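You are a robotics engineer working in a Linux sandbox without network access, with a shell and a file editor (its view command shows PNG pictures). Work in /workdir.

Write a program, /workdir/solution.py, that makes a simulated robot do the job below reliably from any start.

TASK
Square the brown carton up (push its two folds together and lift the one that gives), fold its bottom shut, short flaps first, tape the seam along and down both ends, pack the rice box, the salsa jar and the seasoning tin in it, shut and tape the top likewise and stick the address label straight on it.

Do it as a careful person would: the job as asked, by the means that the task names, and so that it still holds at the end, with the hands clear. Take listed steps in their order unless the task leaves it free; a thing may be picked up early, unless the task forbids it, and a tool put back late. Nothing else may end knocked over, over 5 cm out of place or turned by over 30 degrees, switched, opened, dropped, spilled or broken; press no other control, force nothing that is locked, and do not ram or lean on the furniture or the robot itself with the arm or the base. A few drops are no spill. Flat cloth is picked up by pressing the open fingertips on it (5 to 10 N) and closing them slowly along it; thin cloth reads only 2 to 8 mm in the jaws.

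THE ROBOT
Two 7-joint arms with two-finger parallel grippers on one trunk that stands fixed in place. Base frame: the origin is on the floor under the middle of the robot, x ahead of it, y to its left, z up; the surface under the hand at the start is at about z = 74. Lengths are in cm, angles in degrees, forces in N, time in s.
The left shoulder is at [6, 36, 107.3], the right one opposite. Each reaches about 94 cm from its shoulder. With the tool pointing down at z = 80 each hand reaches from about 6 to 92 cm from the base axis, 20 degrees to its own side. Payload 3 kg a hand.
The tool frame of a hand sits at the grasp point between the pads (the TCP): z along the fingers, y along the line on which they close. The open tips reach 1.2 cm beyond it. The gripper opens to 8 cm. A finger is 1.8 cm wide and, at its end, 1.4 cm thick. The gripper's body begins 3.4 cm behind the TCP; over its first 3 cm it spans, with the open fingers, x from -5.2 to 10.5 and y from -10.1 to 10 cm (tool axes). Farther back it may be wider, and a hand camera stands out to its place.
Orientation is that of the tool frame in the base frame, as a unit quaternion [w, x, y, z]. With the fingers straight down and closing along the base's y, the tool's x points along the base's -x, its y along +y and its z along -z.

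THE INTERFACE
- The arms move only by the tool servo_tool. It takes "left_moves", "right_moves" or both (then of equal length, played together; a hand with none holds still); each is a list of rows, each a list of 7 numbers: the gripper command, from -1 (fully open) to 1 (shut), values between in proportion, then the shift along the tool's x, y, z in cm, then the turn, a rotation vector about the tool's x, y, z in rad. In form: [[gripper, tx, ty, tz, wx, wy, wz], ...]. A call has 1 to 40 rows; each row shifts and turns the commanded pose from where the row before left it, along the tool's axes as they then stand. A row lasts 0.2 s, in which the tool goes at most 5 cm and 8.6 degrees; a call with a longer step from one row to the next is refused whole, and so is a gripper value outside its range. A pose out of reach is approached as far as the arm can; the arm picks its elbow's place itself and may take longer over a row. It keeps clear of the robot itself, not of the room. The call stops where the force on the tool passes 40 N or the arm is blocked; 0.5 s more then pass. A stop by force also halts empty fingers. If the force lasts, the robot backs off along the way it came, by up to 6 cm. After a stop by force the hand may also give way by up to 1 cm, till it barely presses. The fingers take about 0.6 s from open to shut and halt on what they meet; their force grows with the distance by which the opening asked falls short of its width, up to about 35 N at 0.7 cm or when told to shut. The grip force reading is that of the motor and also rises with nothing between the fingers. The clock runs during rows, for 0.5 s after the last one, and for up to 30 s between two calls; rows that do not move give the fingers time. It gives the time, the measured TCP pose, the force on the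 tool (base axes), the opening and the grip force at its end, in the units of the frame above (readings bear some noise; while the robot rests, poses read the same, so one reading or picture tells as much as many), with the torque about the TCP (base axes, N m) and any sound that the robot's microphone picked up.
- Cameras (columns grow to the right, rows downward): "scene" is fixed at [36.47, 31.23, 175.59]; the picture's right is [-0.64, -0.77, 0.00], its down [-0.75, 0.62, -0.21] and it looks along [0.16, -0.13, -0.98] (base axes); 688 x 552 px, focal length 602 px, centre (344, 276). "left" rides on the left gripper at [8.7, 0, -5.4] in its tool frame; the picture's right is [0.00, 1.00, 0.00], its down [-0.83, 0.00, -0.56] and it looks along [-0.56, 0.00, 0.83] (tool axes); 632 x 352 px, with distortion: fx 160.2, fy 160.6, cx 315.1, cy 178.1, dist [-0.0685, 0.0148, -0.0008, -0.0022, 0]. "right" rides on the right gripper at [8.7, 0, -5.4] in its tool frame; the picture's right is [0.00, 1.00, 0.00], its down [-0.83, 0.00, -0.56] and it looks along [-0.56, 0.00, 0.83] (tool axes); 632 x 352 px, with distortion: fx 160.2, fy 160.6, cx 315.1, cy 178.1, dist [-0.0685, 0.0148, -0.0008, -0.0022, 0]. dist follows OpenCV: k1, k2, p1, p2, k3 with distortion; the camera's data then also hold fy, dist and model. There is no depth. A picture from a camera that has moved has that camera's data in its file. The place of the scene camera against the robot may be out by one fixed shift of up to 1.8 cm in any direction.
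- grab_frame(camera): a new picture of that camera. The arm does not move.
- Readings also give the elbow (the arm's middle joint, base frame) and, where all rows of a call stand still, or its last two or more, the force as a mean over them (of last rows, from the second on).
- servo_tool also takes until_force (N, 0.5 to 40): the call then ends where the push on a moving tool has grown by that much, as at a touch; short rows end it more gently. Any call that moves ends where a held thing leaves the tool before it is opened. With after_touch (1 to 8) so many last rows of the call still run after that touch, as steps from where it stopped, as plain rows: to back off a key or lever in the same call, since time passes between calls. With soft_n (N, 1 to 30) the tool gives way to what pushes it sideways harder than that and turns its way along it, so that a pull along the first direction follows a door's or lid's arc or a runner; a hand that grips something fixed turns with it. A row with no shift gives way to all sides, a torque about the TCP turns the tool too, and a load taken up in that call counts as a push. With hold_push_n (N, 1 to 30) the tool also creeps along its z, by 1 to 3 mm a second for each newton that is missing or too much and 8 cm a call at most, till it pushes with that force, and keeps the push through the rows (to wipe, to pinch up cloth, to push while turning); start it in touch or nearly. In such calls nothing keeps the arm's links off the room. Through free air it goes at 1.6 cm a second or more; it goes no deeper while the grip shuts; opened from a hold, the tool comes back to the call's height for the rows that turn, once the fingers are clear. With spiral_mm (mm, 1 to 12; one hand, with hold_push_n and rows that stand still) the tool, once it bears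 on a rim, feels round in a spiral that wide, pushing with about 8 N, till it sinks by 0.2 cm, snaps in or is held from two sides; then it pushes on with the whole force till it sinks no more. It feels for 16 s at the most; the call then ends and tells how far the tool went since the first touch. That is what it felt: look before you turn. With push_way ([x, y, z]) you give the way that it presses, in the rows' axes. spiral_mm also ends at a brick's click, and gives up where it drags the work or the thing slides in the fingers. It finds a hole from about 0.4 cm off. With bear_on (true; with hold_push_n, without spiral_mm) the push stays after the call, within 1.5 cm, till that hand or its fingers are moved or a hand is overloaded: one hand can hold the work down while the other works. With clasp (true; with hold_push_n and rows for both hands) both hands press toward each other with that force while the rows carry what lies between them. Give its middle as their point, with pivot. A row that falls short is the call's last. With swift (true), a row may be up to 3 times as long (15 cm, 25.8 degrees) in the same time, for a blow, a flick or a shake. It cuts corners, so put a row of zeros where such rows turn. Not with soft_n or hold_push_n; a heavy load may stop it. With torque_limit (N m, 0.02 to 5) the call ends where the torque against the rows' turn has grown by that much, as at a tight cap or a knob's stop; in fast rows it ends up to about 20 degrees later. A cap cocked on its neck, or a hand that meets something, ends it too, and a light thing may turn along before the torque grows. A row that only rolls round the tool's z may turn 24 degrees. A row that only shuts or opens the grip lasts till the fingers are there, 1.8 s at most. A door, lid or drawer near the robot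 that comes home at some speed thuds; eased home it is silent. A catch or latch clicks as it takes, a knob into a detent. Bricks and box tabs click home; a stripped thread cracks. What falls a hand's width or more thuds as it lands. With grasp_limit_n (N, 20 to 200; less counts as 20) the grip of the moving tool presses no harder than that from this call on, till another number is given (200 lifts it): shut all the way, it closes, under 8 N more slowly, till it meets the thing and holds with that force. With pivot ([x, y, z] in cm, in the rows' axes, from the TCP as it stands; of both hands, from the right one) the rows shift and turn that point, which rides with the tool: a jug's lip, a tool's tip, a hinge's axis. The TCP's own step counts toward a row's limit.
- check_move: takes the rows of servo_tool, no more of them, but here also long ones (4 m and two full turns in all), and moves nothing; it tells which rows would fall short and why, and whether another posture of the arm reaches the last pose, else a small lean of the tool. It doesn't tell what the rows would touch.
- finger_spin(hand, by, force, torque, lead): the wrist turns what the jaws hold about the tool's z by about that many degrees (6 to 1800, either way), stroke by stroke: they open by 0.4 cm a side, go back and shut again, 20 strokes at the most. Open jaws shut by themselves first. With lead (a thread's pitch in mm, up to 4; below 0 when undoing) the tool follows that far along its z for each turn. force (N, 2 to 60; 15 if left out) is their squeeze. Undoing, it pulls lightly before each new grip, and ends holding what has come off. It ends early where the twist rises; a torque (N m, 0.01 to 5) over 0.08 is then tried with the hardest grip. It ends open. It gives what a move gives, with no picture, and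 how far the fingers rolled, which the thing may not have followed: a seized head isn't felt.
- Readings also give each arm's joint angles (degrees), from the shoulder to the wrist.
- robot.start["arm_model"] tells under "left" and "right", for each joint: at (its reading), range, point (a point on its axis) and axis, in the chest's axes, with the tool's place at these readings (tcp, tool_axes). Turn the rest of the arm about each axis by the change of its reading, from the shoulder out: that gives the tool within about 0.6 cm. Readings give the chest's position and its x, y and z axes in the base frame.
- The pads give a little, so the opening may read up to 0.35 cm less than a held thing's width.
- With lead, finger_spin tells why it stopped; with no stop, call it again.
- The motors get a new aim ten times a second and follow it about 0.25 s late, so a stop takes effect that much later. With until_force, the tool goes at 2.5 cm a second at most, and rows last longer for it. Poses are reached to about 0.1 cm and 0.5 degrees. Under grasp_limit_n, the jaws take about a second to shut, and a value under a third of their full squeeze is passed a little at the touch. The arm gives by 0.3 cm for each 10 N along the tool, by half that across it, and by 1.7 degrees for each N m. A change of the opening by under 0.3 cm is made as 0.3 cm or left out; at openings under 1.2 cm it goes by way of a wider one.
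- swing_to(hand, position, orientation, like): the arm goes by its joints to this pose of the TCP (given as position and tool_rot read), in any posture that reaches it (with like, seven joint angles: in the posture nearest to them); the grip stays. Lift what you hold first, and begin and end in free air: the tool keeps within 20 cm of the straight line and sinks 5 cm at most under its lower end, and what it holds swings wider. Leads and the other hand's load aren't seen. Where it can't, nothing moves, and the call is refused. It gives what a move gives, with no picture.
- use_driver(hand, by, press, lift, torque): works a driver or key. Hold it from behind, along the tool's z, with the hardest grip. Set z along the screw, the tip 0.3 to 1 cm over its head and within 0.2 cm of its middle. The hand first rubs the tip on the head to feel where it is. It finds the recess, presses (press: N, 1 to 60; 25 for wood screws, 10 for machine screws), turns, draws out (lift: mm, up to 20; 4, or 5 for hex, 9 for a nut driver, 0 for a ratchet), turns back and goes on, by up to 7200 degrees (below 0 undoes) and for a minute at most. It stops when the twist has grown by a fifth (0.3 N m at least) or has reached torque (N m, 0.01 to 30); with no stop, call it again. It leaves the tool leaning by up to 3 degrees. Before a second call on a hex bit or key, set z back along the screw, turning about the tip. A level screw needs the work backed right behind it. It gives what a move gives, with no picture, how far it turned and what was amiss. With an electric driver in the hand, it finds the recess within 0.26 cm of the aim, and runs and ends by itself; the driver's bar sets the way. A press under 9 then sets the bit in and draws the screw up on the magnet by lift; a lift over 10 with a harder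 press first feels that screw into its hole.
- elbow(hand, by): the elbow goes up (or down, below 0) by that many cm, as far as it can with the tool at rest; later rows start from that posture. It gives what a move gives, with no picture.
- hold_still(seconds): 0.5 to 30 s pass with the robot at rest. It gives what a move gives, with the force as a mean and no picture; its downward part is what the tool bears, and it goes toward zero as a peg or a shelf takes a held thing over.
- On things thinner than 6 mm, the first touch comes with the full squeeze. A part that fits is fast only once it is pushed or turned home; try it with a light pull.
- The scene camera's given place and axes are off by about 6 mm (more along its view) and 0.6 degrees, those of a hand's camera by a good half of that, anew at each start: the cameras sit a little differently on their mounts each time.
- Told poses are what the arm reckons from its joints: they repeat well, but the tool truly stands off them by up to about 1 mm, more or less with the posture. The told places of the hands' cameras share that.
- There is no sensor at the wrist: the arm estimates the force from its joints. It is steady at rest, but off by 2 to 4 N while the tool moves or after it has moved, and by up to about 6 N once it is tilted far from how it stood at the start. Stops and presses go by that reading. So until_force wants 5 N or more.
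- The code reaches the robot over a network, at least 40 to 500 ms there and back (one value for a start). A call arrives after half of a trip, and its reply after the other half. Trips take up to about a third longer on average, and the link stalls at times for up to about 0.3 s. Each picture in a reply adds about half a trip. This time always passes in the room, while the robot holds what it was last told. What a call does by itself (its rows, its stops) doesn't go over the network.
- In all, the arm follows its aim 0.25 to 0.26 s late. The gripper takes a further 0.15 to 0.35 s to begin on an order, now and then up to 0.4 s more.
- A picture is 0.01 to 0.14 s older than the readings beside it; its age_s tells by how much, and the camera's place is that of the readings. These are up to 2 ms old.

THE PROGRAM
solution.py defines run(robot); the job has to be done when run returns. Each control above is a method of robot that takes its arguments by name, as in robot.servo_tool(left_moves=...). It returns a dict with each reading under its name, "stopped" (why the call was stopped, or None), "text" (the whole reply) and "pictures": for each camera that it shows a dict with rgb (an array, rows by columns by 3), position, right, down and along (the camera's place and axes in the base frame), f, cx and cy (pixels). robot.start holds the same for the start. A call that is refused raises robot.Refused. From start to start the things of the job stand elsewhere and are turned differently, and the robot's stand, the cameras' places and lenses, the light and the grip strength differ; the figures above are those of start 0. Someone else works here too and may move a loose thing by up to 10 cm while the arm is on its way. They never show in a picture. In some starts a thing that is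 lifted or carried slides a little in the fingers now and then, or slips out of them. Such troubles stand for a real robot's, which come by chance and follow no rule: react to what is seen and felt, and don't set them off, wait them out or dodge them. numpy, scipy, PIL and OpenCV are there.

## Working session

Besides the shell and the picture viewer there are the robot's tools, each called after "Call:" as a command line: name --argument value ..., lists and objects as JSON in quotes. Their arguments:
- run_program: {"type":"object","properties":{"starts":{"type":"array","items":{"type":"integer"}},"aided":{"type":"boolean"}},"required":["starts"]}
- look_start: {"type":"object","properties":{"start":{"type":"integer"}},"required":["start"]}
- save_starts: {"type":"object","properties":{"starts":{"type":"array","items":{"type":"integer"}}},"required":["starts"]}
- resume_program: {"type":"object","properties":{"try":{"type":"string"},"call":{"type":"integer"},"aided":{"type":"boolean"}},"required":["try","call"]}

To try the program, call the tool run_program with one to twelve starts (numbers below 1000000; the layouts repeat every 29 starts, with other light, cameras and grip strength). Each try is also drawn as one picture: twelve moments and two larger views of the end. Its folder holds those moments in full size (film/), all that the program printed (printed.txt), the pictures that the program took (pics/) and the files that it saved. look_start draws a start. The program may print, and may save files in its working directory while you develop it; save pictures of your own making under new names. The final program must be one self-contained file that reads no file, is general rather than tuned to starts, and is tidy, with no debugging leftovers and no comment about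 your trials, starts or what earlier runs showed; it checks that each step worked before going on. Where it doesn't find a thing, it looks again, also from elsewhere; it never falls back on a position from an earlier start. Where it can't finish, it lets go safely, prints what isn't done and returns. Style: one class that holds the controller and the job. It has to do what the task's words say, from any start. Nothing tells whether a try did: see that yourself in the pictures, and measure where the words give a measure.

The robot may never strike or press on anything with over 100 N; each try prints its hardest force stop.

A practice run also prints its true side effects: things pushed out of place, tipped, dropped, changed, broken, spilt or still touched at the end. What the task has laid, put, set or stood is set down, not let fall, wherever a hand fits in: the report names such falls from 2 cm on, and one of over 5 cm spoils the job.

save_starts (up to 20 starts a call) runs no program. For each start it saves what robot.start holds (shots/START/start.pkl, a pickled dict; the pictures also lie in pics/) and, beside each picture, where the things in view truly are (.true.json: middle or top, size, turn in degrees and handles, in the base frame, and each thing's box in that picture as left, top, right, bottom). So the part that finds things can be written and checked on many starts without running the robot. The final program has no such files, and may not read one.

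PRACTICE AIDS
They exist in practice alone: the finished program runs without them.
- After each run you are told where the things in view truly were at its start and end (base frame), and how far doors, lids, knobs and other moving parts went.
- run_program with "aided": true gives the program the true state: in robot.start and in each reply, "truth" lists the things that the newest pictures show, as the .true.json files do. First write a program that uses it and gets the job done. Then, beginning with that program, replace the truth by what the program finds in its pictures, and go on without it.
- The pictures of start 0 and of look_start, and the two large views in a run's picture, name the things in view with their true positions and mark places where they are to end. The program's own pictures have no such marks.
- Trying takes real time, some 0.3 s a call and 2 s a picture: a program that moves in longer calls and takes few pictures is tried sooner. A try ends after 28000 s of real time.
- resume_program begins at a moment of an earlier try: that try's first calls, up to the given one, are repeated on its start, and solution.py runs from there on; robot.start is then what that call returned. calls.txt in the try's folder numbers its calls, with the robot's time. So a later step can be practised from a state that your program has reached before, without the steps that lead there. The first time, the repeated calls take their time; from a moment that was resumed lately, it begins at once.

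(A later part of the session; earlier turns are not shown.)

```bash
cd /workdir; cat src/a_head.py src/c_motion.py
```

```text
"""Erect a carton, tape its bottom, pack it, tape its top and label it.

Lengths are in cm and angles in degrees. A pose is a 4 x 4 matrix, a way is a list of poses, and
a place is (x, y, yaw) on the table.
"""
import itertools

import cv2
import numpy as np
from scipy.spatial import ConvexHull
from scipy.spatial.transform import Rotation

HANDS = ("left", "right")
SIDE = {"left": 1, "right": -1}
OTHER = {"left": "right", "right": "left"}
X, Y, Z = np.eye(3)
TABLE = 74.0
HIGH = 110.0            # a hand at this height is above everything on the table
TIP = 1.2               # the fingertips reach this far beyond the TCP
OPEN = 8.0
UNFIT = 20.0            # a plan that costs this much cannot be carried out


def shift(x=0.0, y=0.0, z=0.0):
    pose = np.eye(4)
    pose[:3, 3] = x, y, z
    return pose


def turn(axis, angle):
    pose = np.eye(4)
    pose[:3, :3] = Rotation.from_rotvec(np.asarray(axis) * np.radians(angle)).as_matrix()
    return pose


def frame(place, z=TABLE):
    return shift(place[0], place[1], z) @ turn(Z, place[2])


def pointing(fingers, camera):
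    """The tool's orientation with its fingers and its camera's side along these unit vectors."""
    pose = np.eye(4)
    pose[:3, :3] = np.column_stack([camera, np.cross(fingers, camera), fingers])
    return pose


def at_height(pose, z):
    return shift(z=z - pose[2, 3]) @ pose


def apply(pose, points):
    return np.asarray(points) @ np.swapaxes(pose[..., :3, :3], -1, -2) + pose[..., None, :3, 3]


def wrap(angle, period=360):
    return (angle + period / 2) % period - period / 2


def sin(angle):
    return np.sin(np.radians(angle))


def cos(angle):
    return np.cos(np.radians(angle))


def stretch(ways, step, angle):
    """Fill in ways that are played together, so that no step or turn is longer than given."""
    filled = {hand: [way[0]] for hand, way in ways.items()}
    for ends in zip(*(zip(way, way[1:]) for way in ways.values())):
        moves = [(b[:3, 3] - a[:3, 3], Rotation.from_matrix(a[:3, :3].T @ b[:3, :3]).as_rotvec())
                 for a, b in ends]
        count = int(np.ceil(max(max(np.linalg.norm(move) / step, np.degrees(np.linalg.norm(spin)) / angle)
                                for move, spin in moves) - 1e-6)) or 1
        shares = np.arange(1, count + 1)[:, None] / count
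        for way, (a, _), (move, spin) in zip(filled.values(), ends, moves):
            poses = np.tile(a, (count, 1, 1))
            poses[:, :3, 3] += shares * move
            poses[:, :3, :3] = a[:3, :3] @ Rotation.from_rotvec(shares * spin).as_matrix()
            way.extend(poses)
    return {hand: np.array(way) for hand, way in filled.items()}


def block(pose, low, high):
    """An obstacle: a box between two corners in the axes of a pose."""
    low, high = np.array(low, float), np.array(high, float)
    return np.linalg.inv(pose @ shift(*(low + high) / 2)), (high - low) / 2


def clearance(balls, blocks):
    """The gap between each ball (x, y, z, radius) and the nearest block."""
    gap = np.full(balls.shape[:-1], 99.0)
    for inverse, half in blocks:
        out = np.abs(balls[..., :3] @ inverse[:3, :3].T + inverse[:3, 3]) - half
        gap = np.minimum(gap, np.linalg.norm(np.maximum(out, 0), axis=-1) + np.minimum(out.max(-1), 0))
    return gap - balls[..., 3]


def crowding(gap, wanted):
    """A cost that rises as a gap falls below the wanted one, and rules out an overlap."""
    return 4 * np.clip(1 - gap / wanted, 0, None) ** 2 + UNFIT * (gap < 0)


def hand_balls(poses, opening=OPEN):
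    """Balls that fill the gripper, its camera and the wrist at each of the poses."""
    balls = [(0, y, z, radius) for y in np.linspace(-8.1, 8.1, 7) for z, radius in ((-5.5, 2.1), (-9, 2.5))]
    balls += [(-3.5, 0, -6.5, 1.9), (8.9, 0, -6.8, 2.0), (5, 0, -9, 1.4),
              (0, 0, -14, 4.6), (0, 0, -19, 4.8), (0, 0, -24, 4.8)]
    for side in (1, -1):
        balls += [(0, side * (opening / 2 + out), z, radius)
                  for out, z, radius in ((0.6, 0.3, 0.9), (0.8, -1.0, 0.95), (1.5, -2.4, 1.2))]
    return placed(np.asarray(poses), np.array(balls))


def placed(poses, balls):
    centres = apply(poses, balls[:, :3])
    return np.concatenate([centres, np.broadcast_to(balls[:, 3:], centres.shape[:-1] + (1,))], -1)


class Packer:
    """The controller of the two arms, and the job."""

    def __init__(self, robot):
        self.robot = robot
        self.reading = robot.start
        self.sounds = []
        self.arms = {hand: self.arm_model(hand) for hand in HANDS}
        self.aim = {hand: self.pose(hand) for hand in HANDS}
        self.opening = {hand: OPEN for hand in HANDS}
        self.places = {}
        self.prepare()

    # Readings

    def note(self, reply):
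        if "left_position" in reply:
            self.reading = reply
        self.sounds += [line for line in reply.get("text", "").splitlines() if line.startswith("heard")]
        return reply

    def pose(self, hand):
        pose = shift(*self.reading[hand + "_position"])
        pose[:3, :3] = Rotation.from_quat(np.roll(self.reading[hand + "_tool_rot"], -1)).as_matrix()
        return pose

    def force(self, hand):
        return np.array(self.reading[hand + "_force"])

    def width(self, hand):
        return self.reading[hand + "_grip_width"]

    def joints(self, hand):
        return np.array(self.reading[hand + "_joint angles"], float)

    # Kinematics, for many postures at once

    def arm_model(self, hand):
        start = self.robot.start
        model = start["arm_model"][hand]
        chest = shift(*start["chest position"])
        chest[:3, :3] = np.array(start["chest axes"]).T
        tool = shift(*model["tcp"])
        tool[:3, :3] = Rotation.from_matrix(np.array(model["tool_axes"]).T).as_matrix()
        axes = np.array(model["axis"]) @ chest[:3, :3].T
        axes /= np.linalg.norm(axes, axis=1, keepdims=True)
        return {"zero": np.array(model["at"]), "range": np.array(model["range"]).T, "axes": axes,
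                "points": apply(chest, model["point"]), "tool": chest @ tool,
                "cross": np.cross(np.eye(3), axes[:, None])}

    def forward(self, hand, postures):
        """The tool's poses, and a point on each joint's axis and that axis."""
        arm = self.arms[hand]
        angles = (postures - arm["zero"])[:, :, None, None]
        steps = np.eye(3) + sin(angles) * arm["cross"] + (1 - cos(angles)) * (arm["cross"] @ arm["cross"])
        link = np.tile(np.eye(4), (len(postures), 1, 1))
        points, axes = np.empty((2, len(postures), 7, 3))
        for i in range(7):
            points[:, i] = link[:, :3, :3] @ arm["points"][i] + link[:, :3, 3]
            axes[:, i] = link[:, :3, :3] @ arm["axes"][i]
            link[:, :3, :3] = link[:, :3, :3] @ steps[:, i]
            link[:, :3, 3] = points[:, i] - link[:, :3, :3] @ arm["points"][i]
        return link @ arm["tool"], points, axes

    def inverse(self, hand, postures, goal, rounds=4):
        """Move the postures to a pose by the least turn of the joints, as the robot does."""
        for left in range(rounds, -1, -1):
            tool, points, axes = self.forward(hand, postures)
            spin = Rotation.from_matrix(goal[:3, :3] @ tool[:, :3, :3].transpose(0, 2, 1)).as_rotvec()
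            error = np.c_[(goal[:3, 3] - tool[:, :3, 3]) / 100, spin]
            miss = np.linalg.norm(error, axis=1)
            if not left or miss.max() < 1e-3:
                return postures, miss
            jacobian = np.concatenate([np.cross(axes, tool[:, None, :3, 3] - points) / 100, axes], 2)
            square = jacobian.transpose(0, 2, 1) @ jacobian + 1e-4 * np.eye(6)
            change = (jacobian @ np.linalg.solve(square, error[..., None]))[..., 0]
            change *= np.minimum(1, 0.4 / (np.abs(change).max(1, keepdims=True) + 1e-9))
            postures = np.clip(postures + np.degrees(change), *self.arms[hand]["range"])

    def arm_balls(self, hand, postures):
        """Balls that fill an arm from the shoulder to the wrist; the forearm bulges to one side."""
        tool, points, axes = self.forward(hand, postures.reshape(-1, 7))
        shoulder, elbow, wrist = points[:, 1], points[:, 3], points[:, 4]
        upper, fore, bulge = (-SIDE[hand] * axes[:, i] for i in (2, 4, 5))
        balls = [(shoulder + upper * length, 7.5) for length in (-10, 0, 12, 24)]
        balls += [(elbow + axes[:, 3] * out, 6.3) for out in (-5, 5)]
        balls += [(wrist - fore * back + bulge * out, radius) for back, out, radius in (
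            (27, 0, 6.2), (19, 3, 5.8), (13, 8, 3.8), (7, 9, 3.8), (0, 7, 5.2), (0, 0, 5.2))]
        balls += [(tool[:, :3, 3] - tool[:, :3, 2] * back, 4.7) for back in (17, 24)]
        balls = np.stack([np.c_[centre, np.full(len(centre), radius)] for centre, radius in balls], 1)
        return balls.reshape(postures.shape[:-1] + balls.shape[1:])

    def robot_balls(self, hand):
        return np.r_[self.arm_balls(hand, self.joints(hand)), hand_balls(self.pose(hand), self.width(hand))]

    # Planning

    def seeds(self, hand, pose):
        """A spread of postures that reach a pose."""
        postures = np.random.default_rng(0).uniform((-100, -60, -100, 40, -130, -20, -170),
                                                    (100, 70, 100, 160, 130, 160, 100), (90, 7))
        postures, miss = self.inverse(hand, postures, pose, 25)
        postures = postures[miss < 3e-3]
        return postures[np.unique(np.round(postures / 20), axis=0, return_index=True)[1]]

    def rate(self, hand, postures, way, blocks):
        """Follow a filled way from each posture; give the costs and the joints along it."""
        track, worst = [], np.zeros(len(postures))
        for pose in way:
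            postures, miss = self.inverse(hand, postures, pose)
            track.append(postures)
            worst = np.maximum(worst, miss)
        track = np.stack(track, 1)
        low, high = self.arms[hand]["range"]
        margin = np.minimum(track - low, high - track)
        margin[..., 3] = np.minimum(track[..., 3] - 26, 180 - track[..., 3])
        balls = self.arm_balls(hand, track)[:, :, 4:]
        gap = np.minimum(clearance(balls, blocks), balls[..., 2] - balls[..., 3] - TABLE)
        cost = 3 * (np.clip(1 - margin / 22, 0, None) ** 2).sum(-1) + crowding(gap.min(-1), 3)
        cost += 0.5 * (np.clip(36 - SIDE[hand] * balls[:, :, :2, 1].mean(-1), 0, None) / 30) ** 2
        cost += 0.5 * (np.clip(130 - balls[:, :, :2, 2].mean(-1), 0, None) / 25) ** 2
        return cost.max(1) + np.where(worst > 5e-3, UNFIT + 100 * worst, 0), track

    def postures(self, hand, way, blocks, transit):
        """The best postures in which to begin a way: (cost, joints along the way, straight there)."""
        seeds = self.seeds(hand, way[0])
        if not len(seeds):
            return []
        penalty = np.full(len(seeds), 0.0)
        if transit:
            now, others = self.joints(hand), self.obstacles()
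            sweep = now + np.linspace(0, 1, 12)[:, None] * (seeds[:, None] - now)
            tools = self.forward(hand, sweep.reshape(-1, 7))[0].reshape(len(seeds), -1, 4, 4)
            balls = np.concatenate([hand_balls(tools), self.arm_balls(hand, sweep)[:, :, 4:]], 2)
            penalty = 0.3 + np.abs(seeds - now).max(1) / 400 + crowding(clearance(balls, others).min((1, 2)), 4) / 4
            lead = stretch({hand: [self.aim[hand], way[0]]}, 5, 12)[hand]
            cost, track = self.rate(hand, now[None], lead, others)
            cost += crowding(clearance(hand_balls(lead), others).min(), 2)
            seeds, penalty = np.r_[track[:, -1], seeds], np.r_[np.maximum(cost - 1.5, 0), penalty]
        cost, track = self.rate(hand, seeds, way, blocks)
        cost += penalty
        return [(cost[i], track[i], transit and i == 0) for i in np.argsort(cost)[:8]]

    def plan(self, ways, blocks, transit=True):
        """Choose the arms' postures for ways played together: [(cost, {hand: option})], best first."""
        ways = stretch(ways, 6, 14)
        options = {hand: self.postures(hand, way, blocks, transit) for hand, way in ways.items()}
        balls = {hand: [self.arm_balls(hand, track)[:, 2:] for _, track, _ in options[hand]] for hand in ways}
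        plans = []
        for choice in itertools.product(*(range(len(options[hand])) for hand in ways)):
            chosen = {hand: options[hand][i] for hand, i in zip(ways, choice)}
            bodies = [balls[hand][i] for hand, i in zip(ways, choice)]
            if len(bodies) == 1 and transit:
                bodies.append(self.robot_balls(OTHER[next(iter(ways))])[None])
            cost = sum(option[0] for option in chosen.values())
            if len(bodies) == 2:
                a, b = bodies[0][:, :, None], bodies[1][:, None]
                gap = (np.linalg.norm(a[..., :3] - b[..., :3], axis=-1) - a[..., 3] - b[..., 3]).min()
                cost += crowding(gap + 1, 7)
            plans.append((cost, chosen))
        return sorted(plans, key=lambda plan: plan[0]) or [(10 * UNFIT, {})]

    # Motion

    def move(self, ways, step=4.0, angle=8.0, rest=0, **options):
        """Play ways from the commanded poses on. A step is made in 0.2 s."""
        ways = stretch({hand: [self.aim[hand], *way] for hand, way in ways.items()}, step, angle)
        rows = {}
        for hand, way in ways.items():
            steps = np.linalg.inv(way[:-1]) @ way[1:]
            steps = np.c_[steps[:, :3, 3], Rotation.from_matrix(steps[:, :3, :3]).as_rotvec()]
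            steps = np.r_[steps, np.zeros((rest, 6))]
            rows[hand + "_moves"] = np.c_[np.full(len(steps), 1 - 2 * self.opening[hand] / OPEN), steps]
        for first in range(0, len(steps), 40):
            part = {name: moves[first:first + 40].tolist() for name, moves in rows.items()}
            stopped = self.note(self.robot.servo_tool(**part, **options))["stopped"]
            if stopped:
                break
        for hand, way in ways.items():
            off = np.linalg.inv(way[-1]) @ self.pose(hand)
            if not stopped and (np.linalg.norm(off[:3, 3]) > 1.5 or np.trace(off[:3, :3]) < 1 + 2 * cos(6)):
                stopped = f"the {hand} hand fell short"
        for hand, way in ways.items():
            self.aim[hand] = self.pose(hand) if stopped else way[-1]
        if stopped and "until_force" not in options:
            raise RuntimeError(stopped)
        return stopped

    def go(self, hand, *way, **options):
        return self.move({hand: way}, **options)

    def both(self, *pairs, **options):
        return self.move(dict(zip(HANDS, zip(*pairs))), **options)

    def grip(self, hand, opening):
        self.opening[hand] = min(opening, OPEN)
        self.go(hand, self.aim[hand], rest=3)

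    def rise(self, *hands):
        low = {hand: [at_height(self.aim[hand], HIGH)] for hand in hands if self.aim[hand][2, 3] < HIGH - 1}
        if low:
            self.move(low)

    def enter(self, ways, blocks):
        """Bring the hands to the high first poses of their ways, in postures that suit the ways."""
        self.rise(*ways)
        refusal = "it is out of reach"
        for cost, chosen in self.plan(ways, blocks)[:12]:
            if cost >= UNFIT:
                break
            try:
                for hand, (_, track, straight) in chosen.items():
                    if not straight:
                        self.swing(hand, ways[hand][0], track[0])
                rest = {hand: ways[hand][:1] for hand in ways if chosen[hand][2]}
                if rest:
                    self.move(rest)
                return
            except self.robot.Refused as error:
                refusal = str(error)
        raise RuntimeError(refusal)

    def swing(self, hand, pose, posture):
        reply = self.note(self.robot.swing_to(
            hand=hand, position=pose[:3, 3].tolist(), like=posture.tolist(),
            orientation=np.roll(Rotation.from_matrix(pose[:3, :3]).as_quat(), 1).tolist()))
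        self.aim[hand] = self.pose(hand) if reply["stopped"] else pose
        if reply["stopped"]:
            raise RuntimeError(reply["stopped"])
```

```bash
cd /workdir; cat dev/ex.py; cat dev/x_survey.py; cat dev/build.py
```

```text
from base import *
from plan import *
def square(b,cx,y0,top=150,shift=11.5):
    g=0.0
    def W(th,psi,e,sh=0,tl=None,tr=None):
        t,p=np.radians(th),np.radians(psi); a=t-p
        H=V(cx,y0+sh,74.35)
        FL=H+23*V(0,np.cos(p),np.sin(p)); FR=H+16*V(0,-np.cos(a),np.sin(a))
        if tl is None: tl=np.interp(th-psi,[30,80],[0,45])
        if tr is None: tr=np.interp(psi,[20,70],[0,45])
        RL=rot(X,-tl)@frame(-Z,x=Y); RR=rot(X,tr)@frame(-Z,x=-Y)
        k=np.interp(th,[2,60],[0,0.3])
        pl=FL+Y*(k-e)-RL@V(-0.9,0,np.interp(psi,[0,10],[1.0,0.4])); pr=FR-Y*(k-e)-RR@V(-0.9,0,0.45)
        return (pl,RL,g),(pr,RR,g)
    l,r=W(2,0,-1.0)
    b.path({'left':[(l[0]+Z*20,l[1],g),(l[0]+Z*2,),l],'right':[(r[0]+Z*20,r[1],g),(r[0]+Z*2,),r]})
    b.both(*W(2,0,1.05),hold=2,v=0.5); b.st()
    def psi(th): return np.interp(th,[10,30,50,90,130,160],[0,6,20,37,55,68])
    def sweep(ws,tag):
        b.path({'left':[w[0] for w in ws],'right':[w[1] for w in ws]},hold=2,v=1.0); b.st(tag); b.carton()
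    def sh(t): return np.interp(t,[50,125],[0,shift])
    f=lambda ths:[W(t,psi(t),np.interp(t,[6,12,20,30,50],[1.05,.7,.4,.25,0]),sh(t)) for t in ths]
    sweep(f([4,6,9,12,16,20,25,30,35,40,45,50]),50)
    sweep(f(range(55,121,5)),120)
    sweep(f(list(range(125,top,5))+[top]),top); b.note(b.r.hold_still(seconds=25)); b.carton()
    sweep([W(t,np.interp(t,[95,top],[60,psi(top)]),0,shift,tl=45,tr=45) for t in range(125,99,-5)],100)
    sweep([W(t,p,0,shift,tl=45,tr=tr) for t,p,tr in ((97,65,42),(95,72,38),(93,80,35),(92,86,34))],92)
    l,r=b.cmd['left'][0],b.cmd['right'][0]
    b.both((l+Y*6,),(r-Y*2,),v=0.5,hold=2); b.st(); b.carton()
    b.both((l+Y*9+Z*3,),(r-Y*3+Z*14,)); b.carton(); b.snap('scene','s2')
def roll(b,c,grip_off,c2,a0=-45,a1=45,t=50,half=8.2,lift=3,sq=0.7):
    """c: carton centre now; c2: its centre after"""
    g=0.0-0.65
    def W(cc,a,d,turned):
        out=[]
        for sg in (1,-1):
            R=rot(Y,a)@rot(X,-sg*t)@frame(-Z,x=sg*Y)
            out.append((cc+rot(Y,turned)@grip_off+Y*sg*(half+d)-R@V(-0.9,0,1.2),R,g))
        return out
    def run(ws,tag,**kw):
        b.path({'left':[w[0] for w in ws],'right':[w[1] for w in ws]},hold=2,**kw); b.st(tag); b.carton()
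    run([W(c+Z*8,a0,8,0),W(c,a0,6,0)],'pre')
    run([W(c,a0,-sq,0)],'clasp',v=0.7)
    hi=max(c[2],c2[2],74+17.5)+0.5
    ws=[W(V(c[0],c[1],hi),a0,-sq,0)]
    for k in np.linspace(0,1,16)[1:]:
        cc=c+(c2-c)*k; cc[2]=hi; ws.append(W(cc,a0+(a1-a0)*k,-sq,(a1-a0)*k))
    run(ws,'turned',v=2)
    run([W(c2+Z*0.1,a1,-sq,a1-a0)],'down',v=1)
    run([W(c2+Z*0.1,a1,3,a1-a0),W(c2+Z*12,a1,5,a1-a0)],'free',v=1.5)
def both_path(b,ws,tag='',**kw):
    r=b.path({'left':[w[0] for w in ws],'right':[w[1] for w in ws]},**kw); b.st(tag); b.carton(); return r
def standup(b,c,c2,t=30):
    def W(cc,a,back,g,lean=0):
        out=[]
        for sg,dz in ((1,6.5),(-1,-4)):
            R=rot(Y,a)@rot(Y,-(90-t))@DOWN
            p=cc+rot(Y,a)@V(-12.2,sg*7.95+lean*dz,dz)-R@V(0,0,back)
            out.append((p,R,g))
        return out
    up=lambda w,d:[(x[0]+Z*d,x[1],x[2]) for x in w]
    both_path(b,[[(b.pos('left')+V(-5,3,8),),(b.pos('right')+V(-5,-3,14),)],[(c+V(-19,20,18),),(c+V(-19,-20,8),)]],'x')
    both_path(b,[W(c,0,6,-0.3,.14),W(c,0,0,-0.3,.14)],'at',v=2)
    both_path(b,[W(c,0,0,1,.14)],'grip',hold=4)
    hi=74+17.8
    ws=[W(V(c[0],c[1],hi),0,0,1)]
    for k in np.linspace(0,1,16)[1:]:
        cc=c+(c2-c)*k; cc[2]=hi; ws.append(W(cc,90*k,0,1))
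    both_path(b,ws,'turned',v=2)
    both_path(b,[W(c2+Z*0.1,90,0,1)],'down',v=1,hold=1)
    both_path(b,[W(c2+Z*0.1,90,0,0)],'open',hold=3)
    both_path(b,[up(W(c2,90,0,0),5)],'up')
def show(b,*keys):
    for t in b.last['truth']:
        if any(k in t['name'] for k in keys): print('     ',t['name'][6:],t.get('centre'),t.get('pivot'),t.get('axis'))
def fl(b,tag=''):
    tr={t['name']:t for t in b.last.get('truth',[])}
    o=' '.join(f"{n.split()[2][:2]}{n.split()[3][0].upper()}{t['now']:.0f}" for n,t in sorted(tr.items()) if 'now' in t and 'carton' in n and (abs(t['now'])>0.5 or 'bottom' in n) and 'back wall' not in n and 'right wall' not in n)
    t=tr.get('brown carton')
    print(tag,'t%.0f'%b.last['time'],'L',b.force('left'),'R',b.force('right'),o,t and (t['centre'],t['yaw'],t['tilt']),(b.last.get('stopped') or '')[:60],b.last.get('heard') or '')
def two(b,L,R,tag,v=1.5,hold=2,**kw):
    b.path({k:w for k,w in(('left',L),('right',R)) if w},v=v,hold=hold,**kw); fl(b,tag)
def shut(b,c,yaw,z0):
    """z0: height of the long flaps' hinges"""
    e=rot(Z,yaw)@X; n=rot(Z,yaw)@Y
    P=lambda x,y,h: c+e*x+n*y+Z*(z0+h+1.2)
    RL=frame(-Z,x=n); RR=frame(-Z,x=-n)
    far=lambda s,h:(P(11.65-s-4,4.0,h-0.35),RL,-1)
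    near=lambda s,h:(P(-11.65+s-5.4,-3,h-0.35),RR,-1)
    b.swing('right',[near(-2,17),near(-1,6),near(4,0)]); b.swing('left',[far(-1.5,17),far(-1,6),far(7.65,0)])
    two(b,[far(-1.5,6.8)],[near(-1.5,6.8)],'pre',v=3)
    arc=((0,7),(1.2,6.6),(2.6,5.7),(4,4),(5,2),(5.2,0))
    two(b,[far(*p) for p in arc],[near(*p) for p in arc],'mid')
    two(b,[far(5.6,0.7),far(7.65,0.7),far(7.65,0.1)],[near(5.2,-0.3)]*3,'both held')
    RR2=frame(-Z,x=e)
    rl=lambda s,h:(P(6.5,-8.2+s-5.4,h),RR2,-1)
    two(b,None,[near(3,3),near(0,10)],'off',v=3)
    two(b,None,[(P(-16,-18,10),),(P(-4,-20,12),RR2),rl(-2,10),rl(-1.2,7.4)],'pre',v=3)
    two(b,None,[rl(*p) for p in((-0.2,7.4),(1,6.4),(2,5.4))],'a')
    two(b,None,[rl(*p) for p in((3.2,4.2),(4.3,2.2),(4.6,0.25))],'right shut')
    RL2=frame(-Z,x=-e)
    ll=lambda s,h:(P(-5,8.2-s-4,h),RL2,-1)
    two(b,[(P(0,4,10),)],None,'up',v=3); b.snap('scene','a')
    two(b,[(P(-5,8,11),RL2),ll(-1.2,10),ll(-1.2,7.4)],None,'pre',v=3)
    two(b,[ll(*p) for p in((-0.2,7.4),(1,6.4),(2,5.4))],None,'a')
    two(b,[ll(*p) for p in((3.2,4.2),(4,2.2),(4.2,0.1))],None,'left shut')
    two(b,None,[rl(4.6,5),rl(-5,10)],'right off',v=3); b.snap('scene','b')
def shut2(b,c,yaw,z0):
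    e=rot(Z,yaw)@X; n=rot(Z,yaw)@Y
    def S(s,h):
        out=[]
        for sg in(1,-1):
            R=rot(Z,-10)@frame(-Z,x=sg*n); inw=-sg*e; k=np.sign(R[:,1]@inw)
            out.append((c+sg*e*(11.65-s)+Z*(z0-0.35+h)-R@V(0,5.4*k,1.2),R,-1))
        return out
    def Lg(s,h):
        out=[]
        for sg in(1,-1):
            R=rot(e,-sg*20)@frame(-Z,x=sg*n)
            out.append((c+sg*n*(8.2-s)+Z*(z0+h)-R@V(-0.9,0,1.2),R,-1))
        return out
    def mv(f,pts,tag,**kw):
        ws=[f(*p) for p in pts]; two(b,[w[0] for w in ws],[w[1] for w in ws],tag,**kw)
    for i,h in((1,'right'),(0,'left')): b.swing(h,[S(-2,17)[i],S(-2,6)[i],S(3,-4)[i],Lg(-2,10)[i],Lg(4,0)[i]])
    mv(S,[(-1.5,7)],'pre',v=3)
    mv(S,[(0,7),(1.2,6.6),(2.6,5.2),(3.6,3),(3.8,0)],'90')
    mv(S,[(3.8,-2),(3.4,-3.7)],'150')
    mv(S,[(2.7,-3.8)],'165')
    mv(S,[(3.6,-3.5),(3.8,0),(3,4),(0,12)],'rel',v=2.5)
    two(b,[(c+e*14+n*14+Z*(z0+13),),Lg(-5,12)[0]],[(c-e*14-n*14+Z*(z0+13),),Lg(-5,12)[1]],'x',v=3)
    mv(Lg,[(-1.5,7)],'pre',v=3)
    mv(Lg,[(0,7),(1.2,6.6),(2.6,5.7)],'a'); mv(Lg,[(3.6,4.5)],'b'); mv(Lg,[(4.3,2.5),(4.5,0.3)],'90')
    mv(Lg,[(4,4),(-1,9),(-8,12)],'rel',v=3)
GU=-4.0
def gun_pose(c,yaw,z0,x,h,phi,y=0):
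    """roller centre at x along the seam, h over the hinge plane"""
    e=rot(Z,yaw)@X; n=rot(Z,yaw)@Y; p=np.radians(phi)
    u=e*np.cos(p)-Z*np.sin(p); v=e*np.sin(p)+Z*np.cos(p)
    return (c+e*x+n*y+Z*(z0+h)-u*(14.2-GU)+v*3.45,frame(n,x=-u),1)
def gun_grasp(gc,gyaw):
    u=rot(Z,gyaw)@X; v=rot(Z,gyaw)@Y
    return gc+u*GU-v*1.7,frame(-Z,x=-u)
def hold_pose(c,yaw,z0,x,h,tilt=40):
    e=rot(Z,yaw)@X; n=rot(Z,yaw)@Y
    R=rot(n,-tilt)@frame(-Z,x=-e)
    return (c+e*x+Z*(z0+h)-R@V(0.9*np.sign(tilt),0,1.2),R,-1)
def ft(b,tag,h='right'):
    fl(b,tag); t=[t for t in b.last['truth'] if 'tape' in t['name']]
    print('      T',b.last[h+'_wrist_torque'],'w',b.width(h),[(x['name'],x.get('centre'),x.get('yaw'),x.get('tilt')) for x in t])
def flip(b,c,yaw,c2,sq=0.45,el0=25,el1=42):
    e=rot(Z,yaw)@X; n=rot(Z,yaw)@Y
    def W(cc,z,a,el,d):
        out=[]
        for sg in(1,-1):
            R=rot(e,sg*el)@rot(n,a)@frame(-sg*n,x=Z)
            k=-1 if a>90 else 1
            out.append((cc+Z*z+n*sg*(8.35+d)-R@V(0.75*k*np.clip(el/8,0,1),0,1.2),R,-1))
        return out
    def mv(pts,tag,**kw):
        ws=[W(*p) for p in pts]; two(b,[w[0] for w in ws],[w[1] for w in ws],tag,**kw)
    pre=[(c,107,0,el0,8),(c,87.3,0,el0,3)]
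    air=[(c,97,0,el0,-sq),(c,97,0,8,-sq),(c,97,0,0,-sq)]
    turn=[(c+(c2-c)*a/180,97,a,0,-sq) for a in range(20,181,20)]
    fin=[(c2,96,180,8,-sq),(c2,90,180,el1,-sq)]
    for i,h in((1,'right'),(0,'left')): b.swing(h,[W(*p)[i] for p in pre+air+turn+fin+[(c2,79,180,el1,0)]])
    mv(pre,'pre',v=3); mv([(c,87.3,0,el0,-sq)],'clasp',v=0.7)
    mv(air[:1],'up'); mv(air[1:],'level'); mv(turn[:4],'80');b.snap('scene','f1'); mv(turn[4:],'180'); mv(fin,'tilted')
    for z in(82,81,80.5,80): mv([(c2,z,180,el1,-sq)],z)
    mv([(c2,80,180,el1,2),(c2,100,180,el1,6)],'free'); b.snap('scene','f2')
def clasp_pose(p,n,a,d,g=-1):
    """p grip centre; a roll about n (0 = camera up); d gap to wall"""
    out=[]
    for sg in(1,-1):
        R=rot(n,a)@frame(-sg*n,x=Z)
        out.append((p+n*sg*(8.35+d+1.2),R,g))
    return out
def cmv(b,ws,tag,**kw):
    b.path({'left':[w[0] for w in ws],'right':[w[1] for w in ws]},hold=2,**kw)
    print(tag,'t%.0f'%b.last['time'],b.force('left'),b.force('right'),b.joints('left').round(0),b.joints('right').round(0)); b.carton()
def quarter(b,c0,yaw0,c1,yaw1,off,a0,da,below,g=-1,sq=0.6,swing=False):
    """c0,c1 body centres; off: grip offset (e_world, z) at start; below: corners (e,z) rel. centre at start"""
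    def W(k,d,lift=None):
        yaw=yaw0+(yaw1-yaw0)*k; n=rot(Z,yaw)@Y; e=rot(Z,yaw)@X; Rk=rot(n,da*k)
        c=c0+(c1-c0)*k
        low=min((Rk@(e*x+Z*z))[2] for x,z in below)
        c[2]=74-low+(1.5 if lift is None else lift)
        return clasp_pose(c+Rk@(e*off[0]+Z*off[1]),n,a0+da*k,d,g)
    up=lambda w,d:[(x[0]+Z*d,x[1],x[2]) for x in w]
    turn=[W(k,-sq) for k in np.linspace(0,1,13)]
    if swing:
        for i,h in((1,'right'),(0,'left')): b.swing(h,[up(W(0,6,0),24)[i],W(0,4,0)[i]]+[w[i] for w in turn])
    cmv(b,[W(0,3.5,0)],'pre',v=3); cmv(b,[W(0,1,0)],'near',v=1.5); cmv(b,[W(0,-sq,0)],'clasp',v=0.5)
    cmv(b,turn[:1],'lift',v=1); cmv(b,turn[1:7],'half',v=2); cmv(b,turn[7:],'turned',v=2)
    cmv(b,[W(1,-sq,0)],'down',v=0.7); cmv(b,[W(1,1,0),W(1,3.5,0)],'free',v=1)
def SL(c,yaw,z0):
    e=rot(Z,yaw)@X; n=rot(Z,yaw)@Y
    def S(s,h,y=0):
        out=[]
        for sg in(1,-1):
            R=frame(-Z,x=sg*n); inw=-sg*e; k=np.sign(R[:,1]@inw)
            out.append((c+sg*e*(11.65-s)+sg*n*y+Z*(z0-0.35+h)-R@V(0,5.4*k,1.2),R,-1))
        return out
    def Lg(s,h):
        out=[]
        for sg in(1,-1):
            R=rot(e,-sg*20)@frame(-Z,x=sg*n)
            out.append((c+sg*n*(8.2-s)+Z*(z0+h)-R@V(-0.9,0,1.2),R,-1))
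        return out
    return S,Lg
def mv(b,f,pts,tag,**kw):
    ws=[f(*p) for p in pts]; two(b,[w[0] for w in ws],[w[1] for w in ws],tag,**kw)
def spread(b,c,yaw,z0=84.4,sa=85,la=45):
    S,Lg=SL(c,yaw,z0); e=rot(Z,yaw)@X; n=rot(Z,yaw)@Y
    for i,h in((1,'right'),(0,'left')): b.swing(h,[S(2.8,22)[i],S(2.8,6)[i],S(-4,1)[i],Lg(3.6,12)[i],Lg(0,4)[i]])
    mv(b,S,[(2.8,6.2)],'in',v=3)
    mv(b,S,[(1.4-6.3*np.sin(a),6.3*np.cos(a)+0.2*np.sin(a)) for a in np.radians(np.linspace(0,sa,7))],'short out')
    mv(b,S,[(-2,6),(-1,12)],'rel',v=2.5)
    two(b,[(c+e*12+n*12+Z*(z0+14),),Lg(3.6,12)[0]],[(c-e*12-n*12+Z*(z0+14),),Lg(3.6,12)[1]],'x',v=3)
    mv(b,Lg,[(3.6,6)],'in',v=3)
    mv(b,Lg,[(1.9-6*np.sin(a),6*np.cos(a)+0.6) for a in np.radians(np.linspace(0,la,5))],'long out')
    mv(b,Lg,[(2,8),(0,14),(-10,24)],'rel',v=3)
def pack(b,h,name,c,yaw,x,y,cam,tilt=6,off=0,depth=1.8,wide=False):
    t=b.truth[name]; e=rot(Z,yaw)@X; n=rot(Z,yaw)@Y; H=t['size'][2]; w=t['size'][0 if wide else 1]
    best=None
    for k in((0,180) if 'jar' not in name else (0,90,180,270)):
        u=rot(Z,t['yaw']+k+90*wide)@X; R=frame(-Z,x=u); p=np.array(t['centre'])+Z*(H/2-depth+1.2)-u*off
        T=rot(n,-np.sign(x)*tilt); R2=T@frame(-Z,x=cam*n)
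        edge=c+e*(x-np.sign(x)*w/2)+n*y+Z*74.65
        p2=edge+T@(e*np.sign(x)*w/2+Z*(H-depth+1.2))
        ws=[(p+Z*30,R),(p,R),(p+Z*22,R),(p2+Z*22,R2),(p2,R2)]
        q,cost,_=kin(b,h).best(dense(ws),near=b.joints(h))
        if best is None or cost<best[0]: best=(cost,ws)
    ws=best[1]; b.g[h]=-1; b.swing(h,ws); b.go(h,*ws[1],v=3,hold=1); b.grip(h,1); b.st('grip')
    b.path({h:ws[2:4]},hold=2); b.st('carry'); p2,R2=ws[4]
    b.go(h,p2+Z*1,R2,hold=2,v=2); fl(b,'low'); b.go(h,p2,R2,hold=2,v=0.5); fl(b,'down'); b.snap('scene',name[:3])
    g=1-(w+1.2)/4; b.go(h,None,None,g,hold=4); b.go(h,p2+Z*3+e*np.sign(x)*0.3,v=1); b.go(h,p2+Z*24); b.go(h,p2+Z*26+(Y*20 if h=='left' else -Y*20))
    b.snap('scene'); t=b.truth[name]; print('   ',name,t['centre'],t['yaw'],t['tilt']); fl(b,'out')


def shut3(b,c,yaw,z0=84.4):
    S,Lg=SL(c,yaw,z0); e=rot(Z,yaw)@X; n=rot(Z,yaw)@Y
    def F(s,h,y): return [S(s+9.4,h,y)[0],S(s,h,y)[1]]
    for i,h in((1,'right'),(0,'left')): b.swing(h,[F(-7.5,22,0)[i],F(-7.5,4,0)[i],F(5,0,4)[i],Lg(-5,12)[i],Lg(4,0)[i]])
    mv(b,F,[(-7,4.8,0)],'pre',v=3)
    mv(b,F,[(-5,5,0),(-2.5,6.3,0),(0,6.8,0.5)],'up')
    mv(b,F,[(1.2,6.6,1.5),(2.6,5.7,2.7),(4,4,3.5),(5,2.4,4.5),(5.2,0.6,4.5)],'90')
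    two(b,[F(5.6,0.6,4.5)[0],F(7.65,0.6,4.5)[0],F(7.65,0.1,4.5)[0]],[F(5.2,-0.2,4.5)[1]]*3,'both held')
    two(b,None,[F(4,3,4.5)[1],F(2,11,4.5)[1],(c-e*10-n*14+Z*(z0+13),),Lg(-5.5,11)[1],Lg(-4.3,6.3)[1]],'off',v=3); b.snap('scene','a')
    arc=[(-2.5,6.6),(0,7),(1.2,6.6),(2.6,5.7),(3.4,4.5),(4,2.5),(4.2,0.3)]
    two(b,None,[Lg(*p)[1] for p in arc[:4]],'a'); two(b,None,[Lg(*p)[1] for p in arc[4:]],'right shut'); b.snap('scene','b')
    two(b,[F(7.65,11,4.5)[0],Lg(-5.5,11)[0],Lg(-4.3,6.3)[0]],None,'off',v=3)
    two(b,[Lg(*p)[0] for p in arc],None,'left shut')
    mv(b,Lg,[(4,4),(-1,9),(-8,22)],'rel',v=3)
def tape(b,c,yaw,z0,gc,gyaw):
    B=(c,yaw,z0); G=lambda *a: gun_pose(*B,*a); H=lambda *a: hold_pose(*B,*a)
    def gg(pts,tag,v=1.0):
        b.path({'right':[G(*p) for p in pts]},v=v,hold=2,w=5); ft(b,tag)
    p,R=gun_grasp(V(gc[0],gc[1],76.6),gyaw); b.g['right']=-0.2
    way=[(p+Z*30,R),(p,R),(p+Z*30,R),G(15,14,90),G(15,-5,90),G(12,1,90),G(-3,1,90),G(-7,1,32),G(-13,1,32),G(-13,-7,32)]
    b.swing('right',way); b.go('right',p,R,hold=1); b.grip('right',1); b.st('gun')
    b.swing('left',[H(-8.5,22),H(-8.5,0),H(-8.5,10),H(7,10,0),H(7,0,0)])
    two(b,[H(-8.5,8)],None,'pre',v=3); two(b,[H(-8.5,-0.35)],None,'held')
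    b.path({'right':way[2:5]}); gg([(12.3,-5,90)],'wall',0.5)
    gg([(12.3,-0.3,90)],'up'); gg([(12.1,0.5,90),(11.5,0.95,90),(10.5,1.0,90)],'corner',v=0.5); gg([(-3,1.0,90)],'top')
    two(b,[H(-8.5,3),(H(-8.5,6)[0]+V(-3,20,10),)],None,'away',v=3)
    gg([(-4,1.0,75),(-5,1.0,60),(-6,.9,45),(-7,.85,32)],'tilted')
    two(b,[(H(7,10,0)[0]+Y*12,H(7,10,0)[1]),H(7,10,0),H(7,2,0)],None,'over',v=3); two(b,[H(7,-0.4,0)],None,'held')
    gg([(-11.5,.85,32)],'edge'); gg([(-12.6,0.85,32),(-13.2,0.2,32),(-13.2,-1,32),(-12.6,-1.3,32)],'corner',v=0.5)
    gg([(-12.6,-7,32)],'down'); b.snap('scene','s1')
    gg([(-16,-7,32)],'back'); gg([(-19,-7,32)],'back'); gg([(-23,-7,32)],'back')
    two(b,[H(7,20,0)],None,'up',v=3); b.snap('scene','s2')
    b.path({'right':[G(-23,10,32),(p+Z*20,R),(p+Z*1,R)]}); b.go('right',p,R,v=0.7,hold=1); b.grip('right',-0.2); b.go('right',p+Z*25)
import pickle,time
CAM=shift(8.7,0,-5.4)
class Dev(Packer):
    def prepare(s): s.T={}; s.n=0; s.log=[]
    def obstacles(s): return [block(frame((t['centre'][0],t['centre'][1],t['yaw'])),(-t['size'][0]/2,-t['size'][1]/2,0),(t['size'][0]/2,t['size'][1]/2,t['foot_top_z'][1]-74)) for n,t in s.T.items() if 'carton' not in n and 'foot_top_z' in t]
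    def snap(s,cam,tag):
        r=s.note(s.robot.grab_frame(camera=cam))
        for t in r.get('truth',[]): s.T[t['name']]=t
        s.log.append(dict(tag=tag,cam=cam,pic=r['pictures'][cam],truth=r.get('truth'),balls={h:s.robot_balls(h) for h in HANDS},pose={h:s.pose(h) for h in HANDS}))
def run(robot):
    s=Dev(robot); t0=time.time()
    for t in robot.start['truth']: s.T[t['name']]=t
    def view(x,y,z,yaw=0,lean=20): return frame((x,y,yaw),z)@turn(Y,lean)@pointing(-Z,-X)@np.linalg.inv(CAM)
    try:
        A=(view(40,38,122),view(40,-14,122)); B=(view(60,36,120,lean=10),view(58,-18,120,lean=10))
        s.enter({h:[A[i],B[i]] for i,h in enumerate(HANDS)},[])
        for h in HANDS: s.snap(h,'A')
        s.both(B)
        for h in HANDS: s.snap(h,'B')
        s.both((view(25,50,122),view(25,-45,122))); s.snap('scene','S')
        for name in('rice box','seasoning tin','address label','salsa jar','red tape gun'):
            t=s.T.get(name)
            if not t: print('no',name); continue
            h='left' if t['centre'][1]>10 else 'right'; c=(t['centre'][0],t['centre'][1],t['yaw'])
            if 'gun' in name: opts=[frame(c,90)@shift(-4,-1.7,0)@pointing(-Z,-X)]
            elif 'label' in name: opts=[frame(c,92)@turn(Z,90)@shift(-5,0,0)@turn(Y,-10)@pointing(-Z,-X)]
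            else: opts=[frame(c,88)@turn(Z,k)@pointing(-Z,-X) for k in range(0,360,90 if 'jar' in name else 180)]
            P=min(opts,key=lambda P:s.plan({h:[at_height(P,HIGH),P]},s.obstacles())[0][0])
            try: s.enter({h:[at_height(P,HIGH),P]},s.obstacles())
            except RuntimeError as e: print(name,e); continue
            s.go(h,at_height(P,100)); s.snap(h,'mid '+name); a=s.T[name]['centre']
            s.go(h,P); s.snap(h,name); print(name,t['centre'],a,s.T[name]['centre'],s.reading['time'])
            s.rise(h)
    finally:
        pickle.dump(s.log,open('log.pkl','wb')); print('real',time.time()-t0)
import sys,glob
s=''.join(open(f).read() for f in sorted(glob.glob('/workdir/src/*.py')))
for a in sys.argv[1:]: s+='\n\n'+open(a).read()
open('/workdir/solution.py','w').write(s.rstrip('\n')+'\n')
```

```bash
cd /workdir; python dev/build.py dev/x_survey.py; cat dev/lay.py; cat dev/base.py | head -60
```

```text
import sys; sys.path.insert(0,'/workdir/dev')
from base import *
import glob
def things(i):
    T={}
    for f in glob.glob(f'/workdir/shots/{i}/pics/*.true.json'):
        for t in json.load(open(f))['things']: T[t['name']]=t
    return T
if __name__=='__main__':
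    S=2.2; tiles=[]
    for i in range(29):
        T=things(i); im=np.full((int(90*S),int(140*S),3),255,np.uint8)
        P=lambda p:(int((75-p[1])*S),int((105-p[0])*S))
        def box(c,l,w,yaw,col,th=1):
            e=rot(Z,yaw)@X; n=rot(Z,yaw)@Y
            cv2.polylines(im,[np.array([P(np.array(c)+e*a*l/2+n*b*w/2) for a,b in((1,1),(1,-1),(-1,-1),(-1,1))])],True,col,th)
        for x in(30,50,70,90): cv2.line(im,P((x,75)),P((x,-65)),(235,235,235))
        for y in(-36,0,36): cv2.line(im,P((15,y)),P((105,y)),(235,235,235))
        row=[]
        for n,t in T.items():
            if n=='brown carton':
                e=rot(Z,t['yaw'])@X; c=np.array(t['centre'])+e*8; box(c,39,26.2,t['yaw'],(30,90,160),2)
                bf=T.get('brown carton front bottom flap')
                if bf: cv2.circle(im,P(bf['centre']),3,(0,0,0),-1)
                row.append(('C',c[:2].round(0).tolist(),t['yaw']+90))
            elif 'carton' in n: continue
            elif 'size' in t and 'centre' in t:
                col={'rice':(0,200,230),'sals':(0,0,255),'seas':(0,160,0),'red ':(255,0,255),'addr':(150,150,150),'labe':(0,0,0)}.get(n[:4],(255,0,0))
                box(t['centre'],t['size'][0],t['size'][1],t['yaw'],col,1+(n[:4] in('rice','sals','seas')))
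                if 'handles' in t: cv2.circle(im,P(t['handles'][0]),3,col,-1)
        cv2.putText(im,str(i),(3,14),0,0.5,(0,0,0),1); cv2.rectangle(im,(0,0),(im.shape[1]-1,im.shape[0]-1),(0,0,0)); tiles.append(im)
        print(i,row,[n for n in ('rice box','salsa jar','seasoning tin','red tape gun','address label') if n not in T])
    tiles.append(tiles[0]*0)
    cv2.imwrite('/tmp/lay.png',np.vstack([np.hstack(tiles[r*5:r*5+5]) for r in range(6)]))
import numpy as np, cv2, time, pickle, json
from scipy.spatial.transform import Rotation as Rot
np.set_printoptions(precision=2, suppress=True, linewidth=160)
X,Y,Z=np.eye(3)
def unit(v):
    v=np.asarray(v,float); return v/np.linalg.norm(v)
def rot(axis,deg): return Rot.from_rotvec(unit(axis)*np.radians(deg)).as_matrix()
def frame(z,x=None,y=None):
    z=unit(z)
    if x is not None:
        x=unit(np.asarray(x,float)-np.dot(x,z)*z); y=np.cross(z,x)
    else:
        y=unit(np.asarray(y,float)-np.dot(y,z)*z); x=np.cross(y,z)
    return np.column_stack([x,y,z])
DOWN=frame(-Z,x=-X)
def down(yaw=0): return rot(Z,yaw)@DOWN
def V(*a): return np.array(a,float)
def extra(rep):
    known=('position','tool_rot','force','wrist_torque','grip_width','joint angles','elbow','axes','time','z of')
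    return [l for l in rep['text'].split('\n') if not l.split(':')[0].endswith(known)]
class Base:
    fatal=True
    def __init__(s,robot):
        s.r=robot; s.last=robot.start; s.truth={}
        s.g={}
        for h in('left','right'):
            w=robot.start[h+'_grip_width']; s.g[h]=-1.0 if w>7.8 else 1.0
        s.note(robot.start); s.cmd={h:(s.pos(h),s.ori(h)) for h in('left','right')}
    def note(s,rep):
        if 'left_position' in rep: s.last=rep
        for l in rep.get('text','').split('\n'):
            if l.startswith('heard'): print('   >>',l,'t',rep.get('time'))
        tr=rep.get('truth')
        if tr:
            if isinstance(tr,dict): tr=tr.get('things',tr)
            for t in tr: s.truth[t['name']]=t
        return rep
    def pos(s,h): return np.array(s.last[h+'_position'],float)
    def ori(s,h):
        w,x,y,z=s.last[h+'_tool_rot']; return Rot.from_quat([x,y,z,w]).as_matrix()
    def force(s,h): return np.array(s.last[h+'_force'],float)
    def width(s,h): return s.last[h+'_grip_width']
    def path(s,plans,v=3.0,w=7.0,hold=0,**kw):
        """plans: hand -> list of (p,R,g) waypoints, the same number for each hand"""
        cur={h:s.cmd[h] for h in plans}; rows={h:[] for h in plans}
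        n_wp=len(next(iter(plans.values())))
        for i in range(n_wp):
            n=1; tg={}
            for h in plans:
                wp=plans[h][i]; p0,R0=cur[h]
                p=p0 if wp[0] is None else np.asarray(wp[0],float); R=R0 if len(wp)<2 or wp[1] is None else wp[1]
                if len(wp)>2 and wp[2] is not None: s.g[h]=wp[2]
                rv=Rot.from_matrix(R0.T@R).as_rotvec(); tg[h]=(p,R,rv)
                n=max(n,int(np.ceil(np.linalg.norm(p-p0)/v-1e-6)),int(np.ceil(np.degrees(np.linalg.norm(rv))/w-1e-6)))
            for h in plans:
                p,R,rv=tg[h]; p0,R0=cur[h]
                for k in range(n):
                    Rk=R0@Rot.from_rotvec(rv*k/n).as_matrix()
                    rows[h].append([float(s.g[h]),*map(float,Rk.T@(p-p0)/n),*map(float,rv/n)])
                cur[h]=(p,R)
```

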